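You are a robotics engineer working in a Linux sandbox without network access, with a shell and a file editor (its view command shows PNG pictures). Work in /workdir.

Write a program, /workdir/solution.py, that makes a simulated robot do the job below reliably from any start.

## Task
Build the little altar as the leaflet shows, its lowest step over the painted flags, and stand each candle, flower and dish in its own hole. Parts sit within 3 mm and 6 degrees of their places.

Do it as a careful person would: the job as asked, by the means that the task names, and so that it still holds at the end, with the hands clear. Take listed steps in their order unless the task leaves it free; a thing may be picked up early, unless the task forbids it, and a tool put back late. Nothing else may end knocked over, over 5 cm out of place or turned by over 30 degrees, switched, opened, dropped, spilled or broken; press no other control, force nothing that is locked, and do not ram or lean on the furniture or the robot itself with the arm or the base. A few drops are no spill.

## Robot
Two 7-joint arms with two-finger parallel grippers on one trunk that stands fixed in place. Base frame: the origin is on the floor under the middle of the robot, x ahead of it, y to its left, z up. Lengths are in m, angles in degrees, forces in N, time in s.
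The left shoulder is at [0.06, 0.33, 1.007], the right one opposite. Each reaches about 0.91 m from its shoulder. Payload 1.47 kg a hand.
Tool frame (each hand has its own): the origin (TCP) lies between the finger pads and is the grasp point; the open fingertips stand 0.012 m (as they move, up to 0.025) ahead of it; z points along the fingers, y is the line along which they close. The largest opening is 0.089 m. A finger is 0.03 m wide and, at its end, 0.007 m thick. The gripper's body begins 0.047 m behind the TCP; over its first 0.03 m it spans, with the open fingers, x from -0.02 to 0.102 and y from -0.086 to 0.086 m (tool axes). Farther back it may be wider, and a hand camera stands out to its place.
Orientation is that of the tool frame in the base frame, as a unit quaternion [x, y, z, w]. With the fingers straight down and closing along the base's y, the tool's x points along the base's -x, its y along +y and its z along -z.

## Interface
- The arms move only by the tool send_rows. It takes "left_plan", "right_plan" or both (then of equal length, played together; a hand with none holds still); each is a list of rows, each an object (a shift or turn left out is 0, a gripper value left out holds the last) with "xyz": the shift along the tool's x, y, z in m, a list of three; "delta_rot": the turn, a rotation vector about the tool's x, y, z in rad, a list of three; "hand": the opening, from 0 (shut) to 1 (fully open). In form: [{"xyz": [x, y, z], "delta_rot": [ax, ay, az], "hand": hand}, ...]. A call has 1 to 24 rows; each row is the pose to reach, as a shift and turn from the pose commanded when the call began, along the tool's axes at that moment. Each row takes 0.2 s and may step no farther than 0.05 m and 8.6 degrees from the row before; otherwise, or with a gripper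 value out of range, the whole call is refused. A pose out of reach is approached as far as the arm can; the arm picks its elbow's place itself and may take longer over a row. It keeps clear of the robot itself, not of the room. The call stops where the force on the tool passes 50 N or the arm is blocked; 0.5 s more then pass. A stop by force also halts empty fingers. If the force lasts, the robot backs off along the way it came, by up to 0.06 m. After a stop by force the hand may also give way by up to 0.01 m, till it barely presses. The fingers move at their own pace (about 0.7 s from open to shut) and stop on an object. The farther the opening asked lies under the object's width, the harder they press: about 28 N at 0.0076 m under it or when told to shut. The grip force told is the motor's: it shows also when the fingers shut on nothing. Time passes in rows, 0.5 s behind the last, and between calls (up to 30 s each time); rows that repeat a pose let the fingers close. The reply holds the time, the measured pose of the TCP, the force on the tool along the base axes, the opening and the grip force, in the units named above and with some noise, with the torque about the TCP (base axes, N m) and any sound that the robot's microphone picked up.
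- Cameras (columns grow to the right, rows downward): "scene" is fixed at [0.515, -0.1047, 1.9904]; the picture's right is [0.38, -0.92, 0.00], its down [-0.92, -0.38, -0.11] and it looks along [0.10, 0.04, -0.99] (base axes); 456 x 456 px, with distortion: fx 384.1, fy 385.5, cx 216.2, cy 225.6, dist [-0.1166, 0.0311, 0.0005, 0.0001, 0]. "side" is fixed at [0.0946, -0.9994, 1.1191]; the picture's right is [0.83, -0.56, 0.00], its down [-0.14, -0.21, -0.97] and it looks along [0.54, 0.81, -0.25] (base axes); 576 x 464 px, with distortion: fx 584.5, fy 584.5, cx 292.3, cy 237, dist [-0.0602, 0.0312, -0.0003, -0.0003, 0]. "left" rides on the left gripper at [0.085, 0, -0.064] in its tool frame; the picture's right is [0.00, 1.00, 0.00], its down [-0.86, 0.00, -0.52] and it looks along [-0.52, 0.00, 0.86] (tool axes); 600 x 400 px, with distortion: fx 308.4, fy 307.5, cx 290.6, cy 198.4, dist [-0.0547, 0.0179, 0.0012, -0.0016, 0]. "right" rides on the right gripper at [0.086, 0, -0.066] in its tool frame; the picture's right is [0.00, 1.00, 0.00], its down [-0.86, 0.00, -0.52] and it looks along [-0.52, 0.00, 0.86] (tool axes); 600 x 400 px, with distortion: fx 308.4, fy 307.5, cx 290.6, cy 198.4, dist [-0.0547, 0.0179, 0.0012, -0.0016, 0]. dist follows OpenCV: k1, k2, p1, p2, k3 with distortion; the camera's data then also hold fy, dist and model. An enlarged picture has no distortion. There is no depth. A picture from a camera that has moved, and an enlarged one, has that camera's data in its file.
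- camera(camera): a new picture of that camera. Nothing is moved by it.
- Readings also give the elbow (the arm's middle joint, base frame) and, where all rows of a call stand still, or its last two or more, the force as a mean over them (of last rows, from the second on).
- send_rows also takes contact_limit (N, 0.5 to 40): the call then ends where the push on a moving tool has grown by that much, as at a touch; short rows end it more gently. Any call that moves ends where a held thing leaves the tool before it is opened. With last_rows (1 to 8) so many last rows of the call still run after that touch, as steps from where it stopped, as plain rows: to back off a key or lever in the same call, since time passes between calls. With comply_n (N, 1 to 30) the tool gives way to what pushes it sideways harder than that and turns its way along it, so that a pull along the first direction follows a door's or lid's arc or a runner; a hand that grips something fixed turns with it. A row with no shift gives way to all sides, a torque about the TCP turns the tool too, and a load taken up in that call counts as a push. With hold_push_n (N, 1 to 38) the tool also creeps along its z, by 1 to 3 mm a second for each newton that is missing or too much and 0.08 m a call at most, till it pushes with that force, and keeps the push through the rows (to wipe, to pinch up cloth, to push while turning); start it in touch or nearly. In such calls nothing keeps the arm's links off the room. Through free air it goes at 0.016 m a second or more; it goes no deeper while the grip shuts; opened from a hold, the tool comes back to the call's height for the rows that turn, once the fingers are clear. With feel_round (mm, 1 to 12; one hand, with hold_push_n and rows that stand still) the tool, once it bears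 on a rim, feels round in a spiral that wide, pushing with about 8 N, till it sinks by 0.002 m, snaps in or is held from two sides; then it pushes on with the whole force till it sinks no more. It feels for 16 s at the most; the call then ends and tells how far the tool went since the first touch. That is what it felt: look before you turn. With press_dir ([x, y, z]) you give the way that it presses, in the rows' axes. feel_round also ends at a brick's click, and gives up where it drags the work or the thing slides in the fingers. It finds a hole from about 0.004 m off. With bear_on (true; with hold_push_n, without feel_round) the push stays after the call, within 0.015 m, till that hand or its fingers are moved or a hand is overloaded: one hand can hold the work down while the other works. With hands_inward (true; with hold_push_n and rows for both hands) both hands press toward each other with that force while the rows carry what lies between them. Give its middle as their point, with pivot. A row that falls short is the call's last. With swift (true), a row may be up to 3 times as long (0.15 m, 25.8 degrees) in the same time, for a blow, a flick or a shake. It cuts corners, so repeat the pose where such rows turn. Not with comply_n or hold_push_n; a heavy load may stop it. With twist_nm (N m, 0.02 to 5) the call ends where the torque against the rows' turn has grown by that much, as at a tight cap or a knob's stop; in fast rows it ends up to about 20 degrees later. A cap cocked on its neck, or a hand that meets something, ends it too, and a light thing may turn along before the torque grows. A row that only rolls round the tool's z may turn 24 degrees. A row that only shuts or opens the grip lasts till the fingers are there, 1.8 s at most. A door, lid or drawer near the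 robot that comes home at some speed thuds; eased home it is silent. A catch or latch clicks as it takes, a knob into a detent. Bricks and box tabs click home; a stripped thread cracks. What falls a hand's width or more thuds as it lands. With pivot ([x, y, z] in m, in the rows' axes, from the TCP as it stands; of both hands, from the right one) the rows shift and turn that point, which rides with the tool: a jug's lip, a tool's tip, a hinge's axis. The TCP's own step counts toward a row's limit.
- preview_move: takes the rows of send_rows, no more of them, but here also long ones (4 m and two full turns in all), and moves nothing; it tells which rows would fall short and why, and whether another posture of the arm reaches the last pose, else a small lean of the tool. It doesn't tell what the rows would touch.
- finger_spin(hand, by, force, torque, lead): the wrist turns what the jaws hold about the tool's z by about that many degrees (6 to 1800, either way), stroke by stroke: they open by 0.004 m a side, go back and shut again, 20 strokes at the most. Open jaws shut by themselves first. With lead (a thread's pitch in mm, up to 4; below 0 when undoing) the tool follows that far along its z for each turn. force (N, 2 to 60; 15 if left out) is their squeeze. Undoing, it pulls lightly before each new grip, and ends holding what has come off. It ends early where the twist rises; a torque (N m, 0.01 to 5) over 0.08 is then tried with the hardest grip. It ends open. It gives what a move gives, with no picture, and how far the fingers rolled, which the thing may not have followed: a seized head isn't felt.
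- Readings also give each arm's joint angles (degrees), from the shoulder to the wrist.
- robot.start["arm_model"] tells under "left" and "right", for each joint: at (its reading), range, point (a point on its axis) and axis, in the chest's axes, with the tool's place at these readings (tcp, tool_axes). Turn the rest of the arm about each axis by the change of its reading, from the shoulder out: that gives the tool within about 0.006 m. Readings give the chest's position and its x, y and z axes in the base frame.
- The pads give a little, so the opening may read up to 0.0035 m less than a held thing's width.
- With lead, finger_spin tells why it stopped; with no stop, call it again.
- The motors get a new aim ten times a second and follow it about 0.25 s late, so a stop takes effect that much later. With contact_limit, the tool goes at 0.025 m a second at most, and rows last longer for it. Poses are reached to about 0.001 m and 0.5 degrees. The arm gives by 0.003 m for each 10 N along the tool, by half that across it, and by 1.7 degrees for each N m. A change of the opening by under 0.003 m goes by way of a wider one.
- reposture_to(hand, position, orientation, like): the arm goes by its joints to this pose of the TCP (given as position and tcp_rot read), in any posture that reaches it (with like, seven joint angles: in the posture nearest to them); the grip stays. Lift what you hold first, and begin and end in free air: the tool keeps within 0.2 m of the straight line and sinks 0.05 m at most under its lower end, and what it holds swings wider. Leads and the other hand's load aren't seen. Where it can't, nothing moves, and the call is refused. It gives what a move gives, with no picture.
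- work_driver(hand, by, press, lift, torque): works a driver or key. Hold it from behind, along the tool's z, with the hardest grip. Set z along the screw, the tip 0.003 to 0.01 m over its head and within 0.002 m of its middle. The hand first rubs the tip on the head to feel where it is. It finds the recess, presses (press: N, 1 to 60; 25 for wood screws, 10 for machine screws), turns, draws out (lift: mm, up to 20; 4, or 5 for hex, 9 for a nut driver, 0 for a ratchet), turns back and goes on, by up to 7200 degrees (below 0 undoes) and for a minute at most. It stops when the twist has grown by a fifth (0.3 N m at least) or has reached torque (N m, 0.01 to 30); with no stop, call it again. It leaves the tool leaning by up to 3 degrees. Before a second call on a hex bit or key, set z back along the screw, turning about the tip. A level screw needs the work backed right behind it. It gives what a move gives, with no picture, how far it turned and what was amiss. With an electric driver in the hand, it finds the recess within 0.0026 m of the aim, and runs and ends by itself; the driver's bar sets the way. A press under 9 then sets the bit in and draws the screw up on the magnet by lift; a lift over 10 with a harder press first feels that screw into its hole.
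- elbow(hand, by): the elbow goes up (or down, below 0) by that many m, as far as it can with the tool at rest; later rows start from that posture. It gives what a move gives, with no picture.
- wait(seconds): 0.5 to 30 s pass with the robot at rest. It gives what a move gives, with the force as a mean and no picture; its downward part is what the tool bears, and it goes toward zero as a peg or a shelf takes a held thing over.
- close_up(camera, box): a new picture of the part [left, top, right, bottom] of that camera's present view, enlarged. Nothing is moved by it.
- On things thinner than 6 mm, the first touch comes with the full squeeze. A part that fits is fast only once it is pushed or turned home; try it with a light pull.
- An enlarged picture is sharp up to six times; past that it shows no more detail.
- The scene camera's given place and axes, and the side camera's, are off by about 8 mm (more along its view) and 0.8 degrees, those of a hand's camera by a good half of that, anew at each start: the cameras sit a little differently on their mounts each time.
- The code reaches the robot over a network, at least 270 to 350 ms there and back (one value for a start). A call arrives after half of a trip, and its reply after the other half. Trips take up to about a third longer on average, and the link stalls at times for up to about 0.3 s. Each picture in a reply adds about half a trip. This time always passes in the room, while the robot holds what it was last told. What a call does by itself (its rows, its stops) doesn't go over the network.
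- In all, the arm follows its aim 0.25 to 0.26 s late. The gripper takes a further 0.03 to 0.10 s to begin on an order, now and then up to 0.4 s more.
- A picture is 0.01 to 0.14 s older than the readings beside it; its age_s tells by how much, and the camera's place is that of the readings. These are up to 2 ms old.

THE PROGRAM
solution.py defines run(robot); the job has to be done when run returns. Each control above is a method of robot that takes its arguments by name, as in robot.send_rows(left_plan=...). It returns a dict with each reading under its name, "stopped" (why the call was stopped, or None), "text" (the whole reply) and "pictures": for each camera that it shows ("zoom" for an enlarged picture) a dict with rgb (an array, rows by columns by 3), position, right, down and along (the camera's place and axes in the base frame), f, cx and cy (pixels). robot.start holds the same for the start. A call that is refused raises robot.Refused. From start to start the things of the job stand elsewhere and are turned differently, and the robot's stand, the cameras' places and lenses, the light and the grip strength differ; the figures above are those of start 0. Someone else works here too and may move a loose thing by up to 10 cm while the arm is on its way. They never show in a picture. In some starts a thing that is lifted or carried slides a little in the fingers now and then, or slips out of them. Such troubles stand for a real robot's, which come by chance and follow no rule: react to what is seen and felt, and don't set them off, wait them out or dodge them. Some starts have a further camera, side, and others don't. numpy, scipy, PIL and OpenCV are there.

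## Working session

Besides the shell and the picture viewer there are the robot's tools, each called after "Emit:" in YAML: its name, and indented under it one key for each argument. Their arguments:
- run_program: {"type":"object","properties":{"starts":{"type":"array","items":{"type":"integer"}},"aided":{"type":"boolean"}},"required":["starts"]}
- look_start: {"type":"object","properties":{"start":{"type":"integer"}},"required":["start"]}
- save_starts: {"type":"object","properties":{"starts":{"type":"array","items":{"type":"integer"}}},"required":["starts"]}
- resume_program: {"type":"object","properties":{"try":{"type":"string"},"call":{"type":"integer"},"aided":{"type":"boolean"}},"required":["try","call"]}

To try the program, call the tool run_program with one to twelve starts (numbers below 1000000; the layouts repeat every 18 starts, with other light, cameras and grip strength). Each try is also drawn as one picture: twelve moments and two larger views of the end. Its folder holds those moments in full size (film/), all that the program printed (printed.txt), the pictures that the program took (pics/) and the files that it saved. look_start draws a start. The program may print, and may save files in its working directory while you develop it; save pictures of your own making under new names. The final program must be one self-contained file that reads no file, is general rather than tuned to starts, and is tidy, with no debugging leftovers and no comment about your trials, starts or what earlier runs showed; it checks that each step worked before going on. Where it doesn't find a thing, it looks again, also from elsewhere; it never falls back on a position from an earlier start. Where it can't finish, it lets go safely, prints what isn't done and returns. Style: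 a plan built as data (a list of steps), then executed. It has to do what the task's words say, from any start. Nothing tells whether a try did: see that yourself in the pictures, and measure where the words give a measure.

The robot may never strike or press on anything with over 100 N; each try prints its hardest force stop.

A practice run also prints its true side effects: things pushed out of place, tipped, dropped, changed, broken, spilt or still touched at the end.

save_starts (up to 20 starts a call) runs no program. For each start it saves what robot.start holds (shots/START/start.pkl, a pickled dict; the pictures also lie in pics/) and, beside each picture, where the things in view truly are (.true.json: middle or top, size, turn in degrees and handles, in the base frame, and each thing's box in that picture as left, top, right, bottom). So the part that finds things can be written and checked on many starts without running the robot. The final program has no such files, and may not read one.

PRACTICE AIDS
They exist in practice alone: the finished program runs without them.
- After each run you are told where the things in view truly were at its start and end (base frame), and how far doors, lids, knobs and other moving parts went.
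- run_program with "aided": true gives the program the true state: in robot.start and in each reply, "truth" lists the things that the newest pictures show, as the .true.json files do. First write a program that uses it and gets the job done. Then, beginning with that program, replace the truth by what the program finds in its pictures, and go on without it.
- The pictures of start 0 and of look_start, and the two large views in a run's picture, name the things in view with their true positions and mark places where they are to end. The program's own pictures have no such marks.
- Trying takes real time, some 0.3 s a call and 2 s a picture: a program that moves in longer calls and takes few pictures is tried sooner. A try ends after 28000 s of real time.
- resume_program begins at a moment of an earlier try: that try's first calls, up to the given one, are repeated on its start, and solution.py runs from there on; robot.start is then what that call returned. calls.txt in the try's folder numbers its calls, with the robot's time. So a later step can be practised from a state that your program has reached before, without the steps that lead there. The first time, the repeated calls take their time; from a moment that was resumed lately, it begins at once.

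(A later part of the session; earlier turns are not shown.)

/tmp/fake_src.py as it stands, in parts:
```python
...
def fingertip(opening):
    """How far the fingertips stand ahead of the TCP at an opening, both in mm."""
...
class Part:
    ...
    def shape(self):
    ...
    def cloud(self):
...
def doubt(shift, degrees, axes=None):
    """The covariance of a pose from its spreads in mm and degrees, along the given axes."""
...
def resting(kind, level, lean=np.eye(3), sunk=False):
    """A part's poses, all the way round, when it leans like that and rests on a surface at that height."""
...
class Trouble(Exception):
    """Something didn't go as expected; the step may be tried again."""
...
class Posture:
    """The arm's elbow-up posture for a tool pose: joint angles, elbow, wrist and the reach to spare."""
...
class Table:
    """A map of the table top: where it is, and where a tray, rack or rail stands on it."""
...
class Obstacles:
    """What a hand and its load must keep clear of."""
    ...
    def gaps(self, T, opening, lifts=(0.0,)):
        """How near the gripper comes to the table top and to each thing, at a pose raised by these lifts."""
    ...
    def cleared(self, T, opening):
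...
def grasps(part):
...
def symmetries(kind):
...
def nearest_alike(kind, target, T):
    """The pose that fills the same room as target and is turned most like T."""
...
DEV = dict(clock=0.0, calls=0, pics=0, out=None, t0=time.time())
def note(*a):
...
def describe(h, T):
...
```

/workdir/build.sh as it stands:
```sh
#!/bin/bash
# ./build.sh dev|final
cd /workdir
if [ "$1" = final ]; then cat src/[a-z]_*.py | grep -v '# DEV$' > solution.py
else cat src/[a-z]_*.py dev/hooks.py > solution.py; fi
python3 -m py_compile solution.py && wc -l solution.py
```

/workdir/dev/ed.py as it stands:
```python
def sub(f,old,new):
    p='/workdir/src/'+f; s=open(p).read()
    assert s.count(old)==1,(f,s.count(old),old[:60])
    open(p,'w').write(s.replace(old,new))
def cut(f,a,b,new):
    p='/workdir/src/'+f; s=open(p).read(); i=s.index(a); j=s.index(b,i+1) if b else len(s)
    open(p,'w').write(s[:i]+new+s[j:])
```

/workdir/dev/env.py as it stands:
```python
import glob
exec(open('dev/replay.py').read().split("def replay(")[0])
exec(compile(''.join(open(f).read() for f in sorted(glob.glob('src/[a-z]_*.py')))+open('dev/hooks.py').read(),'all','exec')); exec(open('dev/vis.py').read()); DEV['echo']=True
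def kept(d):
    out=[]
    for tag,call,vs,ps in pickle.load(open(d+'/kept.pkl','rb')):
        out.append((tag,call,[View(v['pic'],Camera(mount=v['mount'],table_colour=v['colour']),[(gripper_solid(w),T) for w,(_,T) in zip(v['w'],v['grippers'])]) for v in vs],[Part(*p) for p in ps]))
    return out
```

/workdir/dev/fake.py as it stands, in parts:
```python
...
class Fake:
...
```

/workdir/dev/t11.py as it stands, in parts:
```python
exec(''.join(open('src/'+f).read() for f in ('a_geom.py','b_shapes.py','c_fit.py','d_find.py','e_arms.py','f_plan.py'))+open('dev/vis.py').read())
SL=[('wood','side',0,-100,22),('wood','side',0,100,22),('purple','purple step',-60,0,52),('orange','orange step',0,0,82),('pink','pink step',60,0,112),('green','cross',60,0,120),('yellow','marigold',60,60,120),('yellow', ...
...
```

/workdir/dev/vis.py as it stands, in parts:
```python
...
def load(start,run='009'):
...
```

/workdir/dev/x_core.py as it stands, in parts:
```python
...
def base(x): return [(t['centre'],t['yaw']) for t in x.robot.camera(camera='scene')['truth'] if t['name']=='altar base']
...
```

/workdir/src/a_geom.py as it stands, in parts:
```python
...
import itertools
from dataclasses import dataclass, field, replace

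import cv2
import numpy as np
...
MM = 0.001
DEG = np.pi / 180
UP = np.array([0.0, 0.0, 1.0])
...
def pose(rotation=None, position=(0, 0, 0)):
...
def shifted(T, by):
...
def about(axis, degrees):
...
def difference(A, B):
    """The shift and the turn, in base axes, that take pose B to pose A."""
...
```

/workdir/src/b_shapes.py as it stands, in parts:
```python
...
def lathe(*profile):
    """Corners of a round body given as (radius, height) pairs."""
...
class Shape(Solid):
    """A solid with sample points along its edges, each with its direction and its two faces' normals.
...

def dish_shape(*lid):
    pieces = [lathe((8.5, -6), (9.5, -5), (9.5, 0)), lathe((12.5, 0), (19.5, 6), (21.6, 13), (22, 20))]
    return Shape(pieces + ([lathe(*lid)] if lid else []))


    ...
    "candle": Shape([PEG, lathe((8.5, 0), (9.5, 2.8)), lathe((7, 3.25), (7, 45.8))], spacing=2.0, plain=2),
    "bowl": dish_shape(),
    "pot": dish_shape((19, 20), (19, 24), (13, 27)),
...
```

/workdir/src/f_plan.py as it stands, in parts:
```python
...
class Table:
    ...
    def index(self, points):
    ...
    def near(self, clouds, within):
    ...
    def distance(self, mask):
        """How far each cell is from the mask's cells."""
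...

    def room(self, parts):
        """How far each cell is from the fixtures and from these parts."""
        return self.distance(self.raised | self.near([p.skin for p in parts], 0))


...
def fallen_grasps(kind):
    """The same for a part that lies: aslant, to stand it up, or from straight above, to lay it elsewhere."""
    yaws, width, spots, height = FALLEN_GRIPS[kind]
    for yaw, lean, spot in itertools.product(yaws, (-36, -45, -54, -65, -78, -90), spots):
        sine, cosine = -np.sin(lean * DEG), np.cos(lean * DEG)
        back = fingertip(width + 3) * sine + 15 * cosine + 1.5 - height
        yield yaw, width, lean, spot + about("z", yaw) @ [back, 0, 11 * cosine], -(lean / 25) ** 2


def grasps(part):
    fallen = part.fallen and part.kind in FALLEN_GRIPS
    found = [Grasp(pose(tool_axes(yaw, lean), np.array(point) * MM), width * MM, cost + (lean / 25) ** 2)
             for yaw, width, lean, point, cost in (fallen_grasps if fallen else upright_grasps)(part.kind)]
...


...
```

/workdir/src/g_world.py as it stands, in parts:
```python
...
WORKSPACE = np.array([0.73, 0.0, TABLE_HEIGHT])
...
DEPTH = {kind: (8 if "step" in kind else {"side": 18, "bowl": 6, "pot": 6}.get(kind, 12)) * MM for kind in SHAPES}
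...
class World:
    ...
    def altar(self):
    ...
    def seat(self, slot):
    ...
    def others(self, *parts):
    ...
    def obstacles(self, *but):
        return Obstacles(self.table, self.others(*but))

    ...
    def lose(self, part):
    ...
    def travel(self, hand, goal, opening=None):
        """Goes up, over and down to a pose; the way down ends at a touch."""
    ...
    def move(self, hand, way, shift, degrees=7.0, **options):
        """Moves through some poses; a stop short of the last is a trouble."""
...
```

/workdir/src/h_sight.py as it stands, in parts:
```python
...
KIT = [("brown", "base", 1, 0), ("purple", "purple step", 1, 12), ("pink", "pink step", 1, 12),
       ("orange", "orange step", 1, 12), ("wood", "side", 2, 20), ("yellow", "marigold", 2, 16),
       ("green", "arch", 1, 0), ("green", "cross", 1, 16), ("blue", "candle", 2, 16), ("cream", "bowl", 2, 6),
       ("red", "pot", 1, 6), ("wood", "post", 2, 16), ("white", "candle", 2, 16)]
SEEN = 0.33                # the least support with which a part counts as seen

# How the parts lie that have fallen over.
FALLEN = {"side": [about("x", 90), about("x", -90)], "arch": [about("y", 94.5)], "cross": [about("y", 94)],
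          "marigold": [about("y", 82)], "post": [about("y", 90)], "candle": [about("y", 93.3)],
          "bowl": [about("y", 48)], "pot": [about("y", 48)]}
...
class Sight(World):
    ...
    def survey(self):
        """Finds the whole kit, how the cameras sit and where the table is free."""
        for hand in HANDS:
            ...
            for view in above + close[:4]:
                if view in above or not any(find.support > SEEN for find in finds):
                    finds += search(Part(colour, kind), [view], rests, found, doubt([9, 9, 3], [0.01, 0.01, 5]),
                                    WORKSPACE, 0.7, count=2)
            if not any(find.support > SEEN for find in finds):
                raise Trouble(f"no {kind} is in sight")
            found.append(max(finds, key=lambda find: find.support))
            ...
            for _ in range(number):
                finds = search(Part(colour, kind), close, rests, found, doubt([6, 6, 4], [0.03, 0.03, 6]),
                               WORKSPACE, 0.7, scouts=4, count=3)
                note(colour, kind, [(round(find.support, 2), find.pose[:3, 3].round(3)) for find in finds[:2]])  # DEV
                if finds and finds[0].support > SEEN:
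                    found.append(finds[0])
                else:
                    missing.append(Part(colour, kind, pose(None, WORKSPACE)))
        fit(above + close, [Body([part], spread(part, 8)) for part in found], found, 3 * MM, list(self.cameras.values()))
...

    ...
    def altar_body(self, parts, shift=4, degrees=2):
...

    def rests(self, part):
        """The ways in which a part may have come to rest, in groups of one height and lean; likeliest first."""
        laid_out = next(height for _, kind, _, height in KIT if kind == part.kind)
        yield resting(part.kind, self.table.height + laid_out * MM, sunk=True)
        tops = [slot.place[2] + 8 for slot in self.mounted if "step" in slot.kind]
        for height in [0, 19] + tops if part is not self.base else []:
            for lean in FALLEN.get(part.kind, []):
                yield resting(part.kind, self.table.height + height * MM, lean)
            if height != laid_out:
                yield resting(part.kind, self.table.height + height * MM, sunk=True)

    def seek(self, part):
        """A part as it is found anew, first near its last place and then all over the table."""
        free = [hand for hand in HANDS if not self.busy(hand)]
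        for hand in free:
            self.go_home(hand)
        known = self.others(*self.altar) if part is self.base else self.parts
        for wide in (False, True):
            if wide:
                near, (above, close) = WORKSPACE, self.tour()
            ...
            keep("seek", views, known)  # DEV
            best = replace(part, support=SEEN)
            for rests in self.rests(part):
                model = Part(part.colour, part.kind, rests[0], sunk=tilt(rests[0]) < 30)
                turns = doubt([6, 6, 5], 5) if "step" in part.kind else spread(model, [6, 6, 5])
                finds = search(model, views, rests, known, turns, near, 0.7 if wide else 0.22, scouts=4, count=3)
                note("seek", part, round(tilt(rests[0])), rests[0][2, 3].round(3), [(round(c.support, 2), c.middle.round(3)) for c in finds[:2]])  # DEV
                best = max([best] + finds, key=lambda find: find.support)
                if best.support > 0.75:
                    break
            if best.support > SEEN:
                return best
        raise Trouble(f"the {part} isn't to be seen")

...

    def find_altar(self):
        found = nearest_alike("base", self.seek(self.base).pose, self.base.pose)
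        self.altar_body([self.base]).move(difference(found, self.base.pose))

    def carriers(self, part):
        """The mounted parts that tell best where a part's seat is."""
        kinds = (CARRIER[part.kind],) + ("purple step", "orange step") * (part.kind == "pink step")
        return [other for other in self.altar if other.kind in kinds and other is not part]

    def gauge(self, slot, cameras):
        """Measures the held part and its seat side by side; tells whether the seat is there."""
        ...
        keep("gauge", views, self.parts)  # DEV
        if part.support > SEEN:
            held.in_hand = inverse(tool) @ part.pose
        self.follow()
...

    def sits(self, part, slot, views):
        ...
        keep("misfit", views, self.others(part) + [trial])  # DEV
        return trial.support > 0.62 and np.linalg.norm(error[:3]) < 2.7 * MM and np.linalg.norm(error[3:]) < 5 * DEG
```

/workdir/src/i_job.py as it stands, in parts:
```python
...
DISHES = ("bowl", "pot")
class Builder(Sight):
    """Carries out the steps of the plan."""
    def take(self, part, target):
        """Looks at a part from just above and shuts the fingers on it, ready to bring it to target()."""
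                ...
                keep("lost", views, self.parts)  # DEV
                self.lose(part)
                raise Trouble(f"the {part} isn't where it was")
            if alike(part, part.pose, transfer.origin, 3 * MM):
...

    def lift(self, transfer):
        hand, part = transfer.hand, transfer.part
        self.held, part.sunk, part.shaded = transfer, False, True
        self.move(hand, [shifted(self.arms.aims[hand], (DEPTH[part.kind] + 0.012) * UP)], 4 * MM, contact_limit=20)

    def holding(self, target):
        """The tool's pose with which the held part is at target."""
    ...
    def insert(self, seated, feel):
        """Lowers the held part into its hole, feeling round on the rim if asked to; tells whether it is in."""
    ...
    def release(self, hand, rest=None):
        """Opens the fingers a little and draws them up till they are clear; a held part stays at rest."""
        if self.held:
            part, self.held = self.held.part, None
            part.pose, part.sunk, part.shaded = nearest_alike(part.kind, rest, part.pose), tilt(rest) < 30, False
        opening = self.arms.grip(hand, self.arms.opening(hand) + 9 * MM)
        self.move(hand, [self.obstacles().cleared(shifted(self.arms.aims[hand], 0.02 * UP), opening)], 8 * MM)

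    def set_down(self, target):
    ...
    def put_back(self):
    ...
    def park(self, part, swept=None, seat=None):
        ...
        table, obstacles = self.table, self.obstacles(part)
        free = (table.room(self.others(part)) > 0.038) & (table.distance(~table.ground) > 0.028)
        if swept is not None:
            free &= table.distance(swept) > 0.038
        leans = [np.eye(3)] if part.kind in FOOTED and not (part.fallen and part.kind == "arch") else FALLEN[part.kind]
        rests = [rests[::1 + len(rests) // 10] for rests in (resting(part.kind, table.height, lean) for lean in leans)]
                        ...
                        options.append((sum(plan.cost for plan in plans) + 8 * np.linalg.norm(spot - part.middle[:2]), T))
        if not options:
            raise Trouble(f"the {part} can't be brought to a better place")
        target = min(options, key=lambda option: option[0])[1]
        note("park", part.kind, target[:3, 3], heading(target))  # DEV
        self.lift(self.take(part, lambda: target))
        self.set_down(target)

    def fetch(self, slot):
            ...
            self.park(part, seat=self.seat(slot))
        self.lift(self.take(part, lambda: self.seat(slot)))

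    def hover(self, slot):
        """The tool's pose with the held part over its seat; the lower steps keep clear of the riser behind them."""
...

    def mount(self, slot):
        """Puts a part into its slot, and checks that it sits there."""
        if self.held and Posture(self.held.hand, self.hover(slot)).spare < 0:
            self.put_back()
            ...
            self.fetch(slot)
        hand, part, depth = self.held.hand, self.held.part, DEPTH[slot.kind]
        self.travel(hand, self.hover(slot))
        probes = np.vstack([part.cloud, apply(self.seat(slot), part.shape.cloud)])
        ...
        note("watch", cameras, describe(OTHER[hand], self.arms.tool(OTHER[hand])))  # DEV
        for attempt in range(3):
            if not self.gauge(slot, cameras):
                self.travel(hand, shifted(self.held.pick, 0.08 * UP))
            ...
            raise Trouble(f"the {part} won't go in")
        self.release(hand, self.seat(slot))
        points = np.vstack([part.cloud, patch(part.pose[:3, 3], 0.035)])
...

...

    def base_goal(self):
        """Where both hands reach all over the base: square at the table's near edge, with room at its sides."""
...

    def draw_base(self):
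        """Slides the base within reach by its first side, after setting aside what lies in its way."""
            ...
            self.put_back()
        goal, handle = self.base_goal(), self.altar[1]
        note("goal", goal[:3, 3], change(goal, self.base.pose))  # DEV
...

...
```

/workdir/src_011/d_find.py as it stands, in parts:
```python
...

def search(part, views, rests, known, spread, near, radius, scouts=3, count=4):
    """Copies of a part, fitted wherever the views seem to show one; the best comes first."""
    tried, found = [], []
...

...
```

```bash
cd /workdir; cat > /tmp/e.py <<'E'
exec(open('dev/ed.py').read())
sub('b_shapes.py','''def dish_shape(*lid):
    pieces = [lathe((8.5, -6), (9.5, -5), (9.5, 0)), lathe((12.5, 0), (19.5, 6), (21.6, 13), (22, 20))]
    return Shape(pieces + ([lathe(*lid)] if lid else []))''','''def dish_shape(*top):
    foot, cup = lathe((8.5, -6), (9.5, -5), (9.5, 0)), lathe((12.5, 0), (19.5, 6), (21.6, 13), (22, 20))
    return Shape([foot, cup, lathe(*top)])''')
sub('b_shapes.py','"bowl": dish_shape(),','"bowl": dish_shape((19.5, 20), (19.5, 20.7)),')
sub('h_sight.py','''SEEN = 0.33                # the least support with which a part counts as seen
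''','''
# The least support for a part that is where it was expected, for one found elsewhere, and for no doubt left.
SEEN, FOUND, SURE = 0.26, 0.44, 0.62
''')
sub('h_sight.py','if view in above or not any(find.support > SEEN for find in finds):','if view in above or not any(find.support > FOUND for find in finds):')
sub('h_sight.py','''            if not any(find.support > SEEN for find in finds):
                raise''','''            if not any(find.support > FOUND for find in finds):
                raise''')
sub('h_sight.py','if finds and finds[0].support > SEEN:','if finds and finds[0].support > FOUND:')
sub('h_sight.py','''        for wide in (False, True):
''','''        best = replace(part, support=0)
        for wide in (False, True):
''')
sub('h_sight.py','''            best = replace(part, support=SEEN)
''','')
sub('h_sight.py','''            if best.support > SEEN:
                return best''','''            if best.support > (FOUND if wide else SURE):
                return best''')
sub('h_sight.py','''        if part.support > SEEN:
            held.in_hand''','''        if part.support > 0.33:
            held.in_hand''')
sub('h_sight.py','trial.support > 0.62 and','trial.support > SURE and')
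E
python3 /tmp/e.py; grep -n "SEEN" src/*.py; for d in runs/011_*; do grep -h " gauge " $d/log.txt | sed 's/([^)]*|[^)]*)//g' | awk '{print $6,$7}' | tr -d '()' ; done | sort -n | head -5;  for d in runs/011_*; do grep -h " gauge " $d/log.txt | sed 's/([^)]*|[^)]*)//g' | awk '{print $7}' | tr -d '()' ; done | sort -n | head -8;  grep -h " altar " runs/011*/log.txt | awk '{print $6}' | sort -n | head -5
```

```text
src/h_sight.py:12:SEEN, FOUND, SURE = 0.26, 0.44, 0.62
src/h_sight.py:115:        if trial.support > SEEN:
src/h_sight.py:117:        return trial.support > SEEN
src/h_sight.py:127:        if support(found) < SEEN:
src/h_sight.py:130:        return support(found) >= SEEN
src/h_sight.py:209:        return carried > SEEN
0.21 0.73
0.23 0.73
0.5 0.76
0.53 0.8
0.55 0.77
0.16
0.29
0.3
0.3
0.35
0.43
0.48
0.53
0.6
0.62
0.65
0.67
0.67
```

```bash
cd /workdir; cat > /tmp/e.py <<'E'
exec(open('dev/ed.py').read())
sub('h_sight.py','if part.support > 0.33:','if part.support > SEEN:')
cut('h_sight.py','    def rests(self, part):','    def seek(','''    def rests(self, part):
        """The ways in which a part may have come to rest, in groups of one height and lean; likeliest first."""
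        if part in self.altar:
            yield resting(part.kind, part.pose[2, 3], sunk=True)
            return
        laid_out = next(height for _, kind, _, height in KIT if kind == part.kind)
        yield resting(part.kind, self.table.height + laid_out * MM, sunk=True)
        for height in [0, 19] + [slot.place[2] + 8 for slot in self.mounted if "step" in slot.kind]:
            for lean in FALLEN.get(part.kind, []):
                yield resting(part.kind, self.table.height + height * MM, lean)
            if height != laid_out:
                yield resting(part.kind, self.table.height + height * MM, sunk=True)

''')
sub('h_sight.py','if part is self.base else self.parts','if part in self.altar else self.parts')
cut('h_sight.py','    def find_altar(self):','    def carriers(','''    def find_altar(self):
        """Finds the altar anew by its lowest step or, before that is on, by its base."""
        mark = next((part for part in self.altar if part.kind == "purple step"), self.base)
        found = nearest_alike(mark.kind, self.seek(mark).pose, mark.pose)
        self.altar_body([mark]).move(difference(found, mark.pose) * [1, 1, 0, 0, 0, 1])

''')
sub('i_job.py','''                self.lose(part)
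                raise Trouble(f"the {part} isn't where it was")''','''                raise Trouble(f"the {part} isn't where it was")''')
cut('i_job.py','    def lift(self, transfer):','        self.move(hand, [shifted(self.arms.aims[hand], (DEPTH','''    def pick_up(self, part, target):
        """Takes a loose part and lifts it out of its holder; one that the fingers miss is sought anew."""
        try:
            self.held = self.take(part, target)
        except Trouble:
            self.lose(part)
            raise
        hand, part.sunk, part.shaded = self.held.hand, False, True
''')
sub('i_job.py','self.lift(self.take(part, lambda: target))','self.pick_up(part, lambda: target)')
sub('i_job.py','self.lift(self.take(part, lambda: self.seat(slot)))','self.pick_up(part, lambda: self.seat(slot))')
sub('i_job.py','''        if not options:
            raise''','''        if not options:
            self.lose(part)
            raise''')
cut('i_job.py','        for attempt in range(3):\n            if not self.gauge','        self.release(hand, self.seat(slot))','''        if not any(self.gauge(slot, cameras) and self.offer(slot, feel) for feel in (False, True, True)):
            self.travel(hand, shifted(self.held.pick, 0.08 * UP))
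            self.find_altar()
            raise Trouble(f"the {part} won't go in")
''')
sub('i_job.py','        hand, part, depth = self.held.hand, self.held.part, DEPTH[slot.kind]\n','        hand, part = self.held.hand, self.held.part\n')
sub('i_job.py','    def mount(self, slot):','''    def offer(self, slot, feel):
        """Brings the held part down into its seat and tells whether it is in; if not, raises it again."""
        hand, seated = self.held.hand, self.holding(self.seat(slot))
        above = shifted(seated, (DEPTH[slot.kind] + 0.012) * UP)
        self.move(hand, [self.hover(slot), above], 6 * MM, 2.0)
        if self.insert(seated, feel):
            return True
        self.move(hand, [above, self.hover(slot)], 5 * MM)
        return False

    def mount(self, slot):''')
E
python3 /tmp/e.py; ./build.sh dev; python3 - <<'E'
import pickle
print([ (i,p[0],p[1],p[2][:2,3].round(2)) for i,p in enumerate(pickle.load(open('/workdir/dev/cal5.pkl','rb'))[1])])
E
```

```text
1886 solution.py
[(0, 'brown', 'base', array([ 0.78, -0.05])), (1, 'purple', 'purple step', array([0.76, 0.17])), (2, 'pink', 'pink step', array([0.72, 0.3 ])), (3, 'orange', 'orange step', array([0.76, 0.39])), (4, 'wood', 'side', array([ 0.85, -0.27])), (5, 'wood', 'side', array([ 0.85, -0.33])), (6, 'yellow', 'marigold', array([ 0.7 , -0.27])), (7, 'yellow', 'marigold', array([ 0.7 , -0.37])), (8, 'green', 'arch', array([ 0.76, -0.5 ])), (9, 'green', 'cross', array([ 0.7 , -0.32])), (10, 'blue', 'candle', array([ 0.6 , -0.32])), (11, 'blue', 'candle', array([ 0.59, -0.37])), (12, 'cream', 'bowl', array([0.6 , 0.01])), (13, 'cream', 'bowl', array([ 0.57, -0.14])), (14, 'red', 'pot', array([ 0.6 , -0.05])), (15, 'white', 'candle', array([ 0.65, -0.32])), (16, 'white', 'candle', array([ 0.6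 , -0.27])), (17, 'wood', 'post', array([ 0.65, -0.37])), (18, 'wood', 'post', array([ 0.65, -0.27]))]
```

```bash
cd /workdir; cat > /tmp/e.py <<'E'
exec(open('dev/ed.py').read())
sub('g_world.py','return Obstacles(self.table, self.others(*but))','return Obstacles(self.table, self.others(*but) + self.lost)')
E
python3 /tmp/e.py; ./build.sh dev; export OMP_NUM_THREADS=1
(timeout 1500 python3 dev/fake.py 5 "10=drop:12:0.6:0.3:170:94,13=drop:12:0.57:-0.46:20:90,17=slide:14:4:5:8" > /tmp/f5.txt 2>&1 &)
sleep 5; timeout 560 python3 dev/fake.py 9 "7=move:9:0:15:50:12,12=move:9:0:10:-40:-8,16=drop:10:0.56:0.35:60:93" > /tmp/f9.txt 2>&1; for f in /tmp/f5.txt /tmp/f9.txt; do grep -E "fake: [^gs]|TROUBLE|mounted|Stopped|built|Error|park|seek" $f | cut -c1-170 | head -50; echo; done
```

```text
1886 solution.py
[61 p18 98s c83] park bowl [0.58 0.47 0.75] 0.0
   fake: released bowl [0.58 0.47 0.75] tilt 0
[73 p19 125s c88] park bowl [ 0.58 -0.52  0.75] 0.0
   fake: released bowl [ 0.58 -0.52  0.75] tilt 0
[84 p20 147s c91] park pot [ 0.66 -0.55  0.75] 0.0
   fake: released pot [ 0.66 -0.55  0.75] tilt 0
   fake: DROP cross
[202 p45 368s c119] TROUBLE the green cross slipped out of the fingers 
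[216 p49 392s c122] seek green cross 0 0.756 []
[216 p49 392s c122] seek green cross 94 0.751 []
[216 p49 392s c122] seek green cross 0 0.74 []
[216 p49 392s c123] seek green cross 94 0.77 []
[216 p49 392s c123] seek green cross 0 0.759 []
[216 p49 392s c123] seek green cross 94 0.811 []
[216 p49 392s c123] seek green cross 0 0.8 []
[216 p49 392s c123] seek green cross 94 0.841 []
[216 p49 392s c123] seek green cross 0 0.83 []
[216 p49 392s c123] seek green cross 94 0.871 []
[216 p49 392s c123] seek green cross 0 0.86 []
[255 p62 456s c132] seek green cross 0 0.756 [((0.09), array([0.53, 0.27, 0.8 ])), ((0.08), array([0.53, 0.25, 0.8 ]))]
[255 p62 456s c133] seek green cross 94 0.751 [((0.94), array([0.56, 0.31, 0.75]))]
[255 p62 456s c134] TROUBLE the green cross can't be brought to a better place 
[267 p66 475s c138] seek green cross 0 0.756 [((0.12), array([0.57, 0.3 , 0.79])), ((0.11), array([0.54, 0.31, 0.8 ]))]
[267 p66 475s c141] seek green cross 94 0.751 [((0.95), array([0.56, 0.31, 0.75]))]
[267 p66 475s c141] TROUBLE the green cross can't be brought to a better place 
[281 p70 501s c145] seek green cross 0 0.756 [((0.16), array([0.57, 0.3 , 0.8 ])), ((0.14), array([0.53, 0.3 , 0.8 ]))]
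[281 p70 501s c148] seek green cross 94 0.751 [((0.95), array([0.56, 0.31, 0.75]))]
[281 p70 501s c148] TROUBLE the green cross can't be brought to a better place 
[294 p74 524s c154] seek green cross 0 0.756 [((0.16), array([0.53, 0.3 , 0.8 ])), ((0.14), array([0.52, 0.36, 0.8 ]))]
[294 p74 524s c157] seek green cross 94 0.751 [((0.93), array([0.56, 0.31, 0.75]))]
[294 p74 524s c157] TROUBLE the green cross can't be brought to a better place 
[308 p78 549s c162] seek green cross 0 0.756 [((0.18), array([0.56, 0.31, 0.8 ])), ((0.16), array([0.53, 0.32, 0.8 ]))]
[308 p78 549s c166] seek green cross 94 0.751 [((0.95), array([0.56, 0.31, 0.75]))]
[308 p78 549s c166] TROUBLE the green cross can't be brought to a better place 
Stopped, because the green cross can't be brought to a better place. Not done:
5 mounted

[61 p18 98s c83] park bowl [ 0.6  -0.56  0.75] 0.0
   fake: released bowl [ 0.6  -0.56  0.75] tilt 0
[72 p19 120s c87] park bowl [0.58 0.46 0.75] 0.0
   fake: released bowl [0.58 0.46 0.75] tilt 0
[84 p20 146s c90] park pot [0.66 0.46 0.75] 0.0
   fake: released pot [0.66 0.46 0.75] tilt 0
   fake: MOVE base
[169 p40 304s c121] seek brown base 0 0.739 [((0.62), array([ 0.66, -0.01,  0.75]))]
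[192 p48 337s c138] seek brown base 0 0.739 [((0.68), array([ 0.66, -0.01,  0.75]))]
[192 p48 337s c138] TROUBLE the purple step won't go in 
[289 p72 500s c167] TROUBLE the yellow marigold is out of reach 
[304 p76 532s c169] seek yellow marigold 0 0.756 [((0.97), array([ 0.69, -0.27,  0.77]))]
[304 p76 532s c171] TROUBLE the yellow marigold is out of reach 
[317 p80 557s c174] seek yellow marigold 0 0.756 [((0.97), array([ 0.69, -0.27,  0.77]))]
[317 p80 557s c175] TROUBLE the yellow marigold is out of reach 
[332 p84 585s c177] seek yellow marigold 0 0.756 [((0.98), array([ 0.69, -0.27,  0.77]))]
[332 p84 585s c179] TROUBLE the yellow marigold is out of reach 
[345 p88 608s c182] seek yellow marigold 0 0.756 [((0.97), array([ 0.69, -0.27,  0.77]))]
[345 p88 608s c183] TROUBLE the yellow marigold is out of reach 
[359 p92 634s c186] seek yellow marigold 0 0.756 [((0.97), array([ 0.69, -0.27,  0.77]))]
[359 p92 634s c188] TROUBLE the yellow marigold is out of reach 
Stopped, because the yellow marigold is out of reach. Not done:
7 mounted
```

```bash
cd /workdir; cat > /tmp/e.py <<'E'
exec(open('dev/ed.py').read())
sub('f_plan.py','''    for yaw, lean, spot in itertools.product(yaws, (-36, -45, -54, -65, -78, -90), spots):
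        sine, cosine = -np.sin(lean * DEG), np.cos(lean * DEG)
''','''    for yaw, lean, spot in itertools.product(yaws, (-36, -45, -54, -65, -78, -90), spots):
        sine, cosine = -np.sin(lean * DEG), np.cos(lean * DEG)
''')
sub('f_plan.py','''        yield yaw, width, lean, spot + about("z", yaw) @ [back, 0, 11 * cosine], -(lean / 25) ** 2
''','''        point = spot + about("z", yaw) @ [back, 0, 11 * cosine]
        yield yaw, width, lean, point, -(lean / 25) ** 2
        if lean < -60:
            yield yaw + 180, width, -lean, point, 1 - (lean / 25) ** 2
''')
sub('i_job.py','''    def base_goal(self):''','''    @cached_property
    def base_goal(self):''')
sub('i_job.py','self.base_goal(), self.altar[1]','self.base_goal, self.altar[1]')
sub('a_geom.py','from dataclasses import dataclass, field, replace\n','from dataclasses import dataclass, field, replace\nfrom functools import cached_property\n')
sub('i_job.py','''        if self.held:
            self.put_back()
        goal, handle''','''        goal, handle''')
sub('i_job.py','''                return
            skins''','''                return
            if self.held:
                self.put_back()
            skins''')
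sub('i_job.py','''        if self.held and Posture(self.held.hand''','''        if self.setbacks and self.mounted and all(part.kind in ("base", "side", "purple step") for part in self.altar):
            self.draw_base()
        if self.held and Posture(self.held.hand''')
E
python3 /tmp/e.py; ./build.sh dev; export OMP_NUM_THREADS=1
(timeout 1500 python3 dev/fake.py 5 "10=drop:12:0.6:0.3:170:94,15=drop:12:0.57:-0.46:20:90,19=slide:14:4:5:8" > /tmp/f5.txt 2>&1 &)
sleep 5; timeout 560 python3 dev/fake.py 9 "7=move:9:0:15:50:12,17=drop:10:0.56:0.35:60:90" > /tmp/f9.txt 2>&1; for f in /tmp/f5.txt /tmp/f9.txt; do grep -E "fake: [^gs]|hits|TROUBLE|mounted|Stopped|built|Error|park|seek.*0\.[5-9][0-9]\)" $f | cut -c1-170 | head -30; echo; done
```

```text
1893 solution.py
[61 p18 98s c75] park bowl [0.58 0.47 0.75] 0.0
   fake: released bowl [0.58 0.47 0.75] tilt 0
[73 p19 125s c79] park bowl [ 0.58 -0.52  0.75] 0.0
   fake: released bowl [ 0.58 -0.52  0.75] tilt 0
[84 p20 147s c81] park pot [ 0.66 -0.55  0.75] 0.0
   fake: released pot [ 0.66 -0.55  0.75] tilt 0
   fake: DROP cross
[202 p45 368s c107] TROUBLE the green cross slipped out of the fingers 
[255 p62 456s c119] seek green cross 94 0.751 [((0.94), array([0.56, 0.31, 0.75]))]
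[255 p62 456s c120] TROUBLE the green cross can't be brought to a better place 
[267 p66 475s c127] seek green cross 94 0.751 [((0.95), array([0.56, 0.31, 0.75]))]
[267 p66 475s c128] TROUBLE the green cross can't be brought to a better place 
[281 p70 501s c136] seek green cross 94 0.751 [((0.95), array([0.56, 0.31, 0.75]))]
[281 p70 501s c136] TROUBLE the green cross can't be brought to a better place 
[294 p74 523s c143] seek green cross 94 0.751 [((0.93), array([0.56, 0.31, 0.75]))]
[294 p74 523s c144] TROUBLE the green cross can't be brought to a better place 
[308 p78 549s c152] seek green cross 94 0.751 [((0.95), array([0.56, 0.31, 0.75]))]
[308 p78 549s c152] TROUBLE the green cross can't be brought to a better place 
Stopped, because the green cross can't be brought to a better place. Not done:
5 mounted

[95 p30 151s c104] seek wood post 90 0.748 [((0.79), array([0.82, 0.31, 0.75])), ((0.61), array([0.82, 0.18, 0.75]))]
[114 p35 183s c110] park bowl [ 0.6  -0.56  0.75] 0.0
   fake: released bowl [ 0.6  -0.56  0.75] tilt 0
[125 p36 205s c113] park bowl [0.58 0.46 0.75] 0.0
   fake: released bowl [0.58 0.46 0.75] tilt 0
[137 p37 231s c116] park pot [0.66 0.46 0.75] 0.0
   fake: released pot [0.66 0.46 0.75] tilt 0
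   fake: MOVE base
   fake: gripper hits side -13.8
   fake: gripper hits side -13.4
   fake: gripper hits side -13.4
   fake: gripper hits side -13.4
   fake: gripper hits side -5.2
   fake: gripper hits side -2.6
   fake: gripper hits side -1.9
   fake: gripper hits side -3.4
[222 p57 389s c151] seek brown base 0 0.739 [((0.61), array([ 0.66, -0.01,  0.75]))]
[245 p65 422s c170] seek brown base 0 0.739 [((0.68), array([ 0.66, -0.01,  0.75]))]
[245 p65 422s c171] TROUBLE the purple step won't go in 
   fake: gripper hits side -2.6
[248 p65 427s c171] TROUBLE the left hand was stopped: touch 
   fake: gripper hits side -2.6
[251 p65 433s c171] TROUBLE the left hand was stopped: touch 
   fake: gripper hits side -2.6
[254 p65 439s c172] TROUBLE the left hand was stopped: touch 
   fake: gripper hits side -2.6
[257 p65 445s c172] TROUBLE the left hand was stopped: touch 
   fake: gripper hits side -2.6
[260 p65 451s c172] TROUBLE the left hand was stopped: touch 
   fake: gripper hits side -2.6
```

```bash
cd /workdir; grep -E "wood post|survey \[" /tmp/f9.txt | head -4 | cut -c1-420; cat > /tmp/t.py <<'E'
import sys; sys.argv=['x']; __name__='x'
exec(open('dev/fake.py').read())
DEV['echo']=True; note=lambda *a:None
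F=Fake(5); B=Builder(F); B.survey()
pickle.dump(([(p.colour,p.kind,p.pose) for p in B.parts],B.table.__dict__),open('/tmp/s5.pkl','wb'))
E
OMP_NUM_THREADS=1 python3 /tmp/t.py; cat > /tmp/t2.py <<'E'
exec(open('dev/env.py').read())
ps,td=pickle.load(open('/tmp/s5.pkl','rb')); table=Table.__new__(Table); table.__dict__.update(td)
P=[Part(*p) for p in ps]; P=[p for p in P if 'step' not in p.kind and p.kind not in DISHES+('base','side')]
c=[p for p in P if p.kind=='cross'][0]; R=about('z',170)@about('y',94); c.pose=pose(R,(.6,.3,table.height-(c.shape.corners@R[2]).min()))
O=Obstacles(table,[p for p in P if p is not c])
for g in grasps(c):
    for s in symmetries('cross'):
        T=c.pose@s@g.tool; po=Posture('left',T)
        if T[2,2]<-.55: print(round(g.cost,1),describe('left',T),round(po.strain,1),O.gaps(T,g.wide,(0,.012,.03))[:2]*1e3)
E
python3 /tmp/t2.py
```

```text
[42 p13 65s c67] wood post [((0.67), array([ 0.65, -0.37,  0.76])), ((0.12), array([ 0.92, -0.26,  0.76]))]
[42 p13 65s c68] wood post [((0.12), array([ 0.92, -0.26,  0.76])), ((0.12), array([ 0.62, -0.26,  0.76]))]
[42 p13 65s c71] survey [('base', (0.91)), ('purp', (1.0)), ('pink', (1.0)), ('oran', (1.0)), ('side', (0.91)), ('side', (0.92)), ('mari', (0.96)), ('mari', (0.96)), ('arch', (0.97)), ('cros', (0.86)), ('cand', (0.78)), ('cand', (0.76)), ('bowl', (0.77)), ('bowl', (0.74)), ('pot', (0.82)), ('post', (0.67)), ('cand', (0.68)), ('cand', (0.67))]
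[55 p17 88s c74] seek wood post 0 0.756 [((0.06), array([0.8 , 0.16, 0.79])), ((0.03), array([ 0.62, -0.17,  0.79]))]
0.0 <0.550 0.309 0.770 yaw-10 lean49 sp295 q[ 164   25 -172]> inf [2.09 6.98]
0.0 <0.551 0.309 0.771 yaw-10 lean40 sp260 q[ 154   11 -168]> inf [1.89 7.87]
0.0 <0.553 0.308 0.771 yaw-10 lean29 sp210 q[  24    9 -174]> inf [1.65 7.99]
0.0 <0.555 0.308 0.770 yaw-10 lean16 sp292 q[ 11   9 -20]> inf [1.37 7.3 ]
0.0 <0.557 0.308 0.768 yaw-10 lean4 sp244 q[ 1 28 -8]> 0.4 [1.14 6.49]
1.0 <0.553 0.308 0.771 yaw170 lean-29 sp210 q[24  9  6]> inf [1.65 7.99]
1.0 <0.555 0.308 0.770 yaw170 lean-16 sp292 q[ 11   9 160]> inf [1.37 7.3 ]
1.0 <0.557 0.308 0.768 yaw170 lean-4 sp244 q[  1  28 172]> inf [1.14 6.49]
```

```bash
cd /workdir; cat > /tmp/e.py <<'E'
exec(open('dev/ed.py').read())
cut('f_plan.py','    for yaw, lean, spot in itertools.product(yaws, (-36','def grasps(part)','''    for yaw, lean, spot, clear in itertools.product(yaws, (-36, -45, -54, -65, -78, -90), spots, (1.8, 3.5)):
        sine, cosine = -np.sin(lean * DEG), np.cos(lean * DEG)
        back = fingertip(width + 3) * sine + 15 * cosine + clear - height
        point, cost = spot + about("z", yaw) @ [back, 0, 11 * cosine], clear - (lean / 25) ** 2
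        yield yaw, width, lean, point, cost
        if lean < -60:
            yield yaw + 180, width, -lean, point, cost + 1


''')
sub('i_job.py','''        free = (table.room(self.others(part)) > 0.038) & (table.distance(~table.ground) > 0.028)
        if swept is not None:
            free &= table.distance(swept) > 0.038
''','''        margin = 0.038 if part.kind in DISHES else 0.018
        free = (table.room(self.others(part)) > margin) & (table.distance(~table.ground) > 0.75 * margin)
        if swept is not None:
            free &= table.distance(swept) > 0.038
''')
sub('d_find.py','''def search(part, views, rests, known, spread, near, radius, scouts=3, count=4):
    """Copies of a part, fitted wherever the views seem to show one; the best comes first."""''','''def search(part, views, rests, known, spread, near, radius, scouts=4, count=3):
    """Copies of a part, fitted wherever the first views (scouts) seem to show one; the best comes first."""''')
sub('h_sight.py','''                finds = search(Part(colour, kind), close, rests, found, doubt([6, 6, 4], [0.03, 0.03, 6]),
                               WORKSPACE, 0.7, scouts=4, count=3)
                note(colour, kind, [(round(find.support, 2), find.pose[:3, 3].round(3)) for find in finds[:2]])  # DEV
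                if finds and finds[0].support > FOUND:
                    found.append(finds[0])
                else:
''','''                for scouts, count in ((4, 3), (len(close), 8)):
                    finds = search(Part(colour, kind), close, rests, found, doubt([6, 6, 4], [0.03, 0.03, 6]),
                                   WORKSPACE, 0.7, scouts, count)
                    note(colour, kind, [(round(find.support, 2), find.pose[:3, 3].round(3)) for find in finds[:2]])  # DEV
                    if finds and finds[0].support > FOUND:
                        found.append(finds[0])
                        break
                else:
''')
sub('h_sight.py','''                finds = search(model, views, rests, known, turns, near, 0.7 if wide else 0.22, scouts=4, count=3)
''','''                finds = search(model, views, rests, known, turns, near, 0.7 if wide else 0.22,
                               count=3 if model.fallen else 6)
                finds = [find for find in finds if not (find.fallen and self.table.takes_up(find.cloud))]
''')
sub('f_plan.py','''    def room(self, parts):''','''    def takes_up(self, cloud):
        """Whether a fixture stands where these points would be."""
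        return (self.near([self.cells[self.raised]], self.CELL)[self.index(cloud)]
                & (cloud[:, 2] < self.height + 9 * MM)).mean() > 0.25

    def room(self, parts):''')
E
python3 /tmp/e.py; ./build.sh dev; export OMP_NUM_THREADS=1
(timeout 1500 python3 dev/fake.py 5 "10=drop:12:0.6:0.3:170:94,15=drop:12:0.57:-0.46:20:90,19=slide:14:4:5:8" > /tmp/f5.txt 2>&1 &)
sleep 5; timeout 560 python3 dev/fake.py 9 "17=drop:10:0.56:0.35:60:90,9=drop:10:0.59:0.3:10:0" > /tmp/f9.txt 2>&1; for f in /tmp/f5.txt /tmp/f9.txt; do grep -E "fake: [^gs]|hits|TROUBLE|mounted|Stopped|built|Error|park|seek.*0\.[5-9][0-9]\)" $f | grep -v "bowl\|pot" | cut -c1-170 | head -30; echo; done
```

```text
1903 solution.py
   fake: DROP cross
[202 p45 367s c129] TROUBLE the green cross slipped out of the fingers 
[255 p62 456s c145] seek green cross 94 0.751 [((0.94), array([0.56, 0.31, 0.75]))]
[255 p62 456s c146] park cross [0.58 0.21 0.75] 85.26315789473682
   fake: released cross [0.58 0.21 0.75] tilt 94
   fake: gripper hits cross -1.3
   fake: gripper hits cross -3.5
   fake: gripper hits cross -3.4
   fake: gripper hits cross -3.4
   fake: DROP post
[338 p79 612s c169] TROUBLE the wood post slipped out of the fingers 
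[354 p83 642s c181] seek wood post 90 0.748 [((0.95), array([ 0.6 , -0.45,  0.75]))]
[374 p88 677s c211] park post [ 0.6  -0.43  0.75] -135.0
   fake: released post [ 0.56 -0.48  0.75] tilt 90
   fake: load hits pink step
   fake: load hits pink step
   fake: load hits pink step
   fake: load hits pink step
   fake: load hits pink step
   fake: load hits pink step
[428 p100 787s c231] TROUBLE the wood post won't go in 
   fake: load hits pink step
   fake: load hits pink step
   fake: load hits pink step
   fake: load hits pink step
   fake: load hits pink step
   fake: load hits pink step
[463 p110 861s c246] seek purple step 0 0.792 [((0.93), array([ 0.58, -0.06,  0.8 ]))]
[463 p110 861s c246] TROUBLE the wood post won't go in 
   fake: load hits pink step

   fake: DROP pink step
[181 p40 324s c127] TROUBLE the pink step slipped out of the fingers 
[197 p44 355s c134] seek pink step 0 0.752 [((0.98), array([0.59, 0.3 , 0.74]))]
   fake: DROP candle
[350 p80 643s c190] TROUBLE the white candle slipped out of the fingers 
[405 p97 738s c215] seek white candle 93 0.75 [((0.83), array([0.57, 0.36, 0.75])), ((0.41), array([0.82, 0.37, 0.74]))]
The altar is built.
18 mounted
```

```bash
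cd /workdir; pkill -f fake.py; cat > /tmp/e.py <<'E'
exec(open('dev/ed.py').read())
sub('i_job.py','''        """Opens the fingers a little and draws them up till they are clear; a held part stays at rest."""''','''        """Opens the fingers a little and draws them away till they are clear; a held part stays at rest."""''')
sub('i_job.py','''        self.move(hand, [self.obstacles().cleared(shifted(self.arms.aims[hand], 0.02 * UP), opening)], 8 * MM)
''','''        obstacles, start = self.obstacles(), self.arms.aims[hand]
        overhung = obstacles.gaps(start, opening, (0.012, 0.024)).min() < -0.5 * MM
        back = start @ pose(None, (0, 0, -0.03 * overhung))
        self.move(hand, [back] * int(overhung) + [obstacles.cleared(shifted(back, 0.02 * UP), opening)], 8 * MM)
''')
E
python3 /tmp/e.py; ./build.sh dev; export OMP_NUM_THREADS=1
(timeout 1500 python3 dev/fake.py 5 "10=drop:12:0.6:0.3:170:94,19=slide:14:4:5:8" > /tmp/f5.txt 2>&1 &)
sleep 5; timeout 560 python3 dev/fake.py 12 "13=drop:10:0.58:0.3:-60:82,17=drop:10:0.58:0.3:100:94.5" > /tmp/f9.txt 2>&1; for f in /tmp/f5.txt /tmp/f9.txt; do grep -E "fake: [^gs]|hits|TROUBLE|mounted|Stopped|built|Error|park|seek.*0\.[5-9][0-9]\)" $f | grep -v "bowl\|pot" | cut -c1-170 | head -20; echo; done
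```

```text
1906 solution.py
   fake: DROP cross
[202 p45 368s c111] TROUBLE the green cross slipped out of the fingers 
[255 p62 456s c120] seek green cross 94 0.751 [((0.94), array([0.56, 0.31, 0.75]))]
[255 p62 456s c120] park cross [0.58 0.21 0.75] 85.26315789473682
   fake: released cross [0.58 0.21 0.75] tilt 94
   fake: SLIDE
The altar is built.
18 mounted

   fake: DROP post
[264 p60 477s c117] TROUBLE the wood post slipped out of the fingers 
[321 p77 574s c159] seek wood post 90 0.748 [((0.96), array([0.6 , 0.27, 0.75])), ((0.32), array([ 0.71, -0.34,  0.75]))]
   fake: DROP candle
[389 p93 711s c183] TROUBLE the white candle slipped out of the fingers 
[444 p110 808s c201] seek white candle 93 0.75 [((0.85), array([0.58, 0.32, 0.75])), ((0.18), array([0.82, 0.31, 0.75]))]
The altar is built.
18 mounted
```

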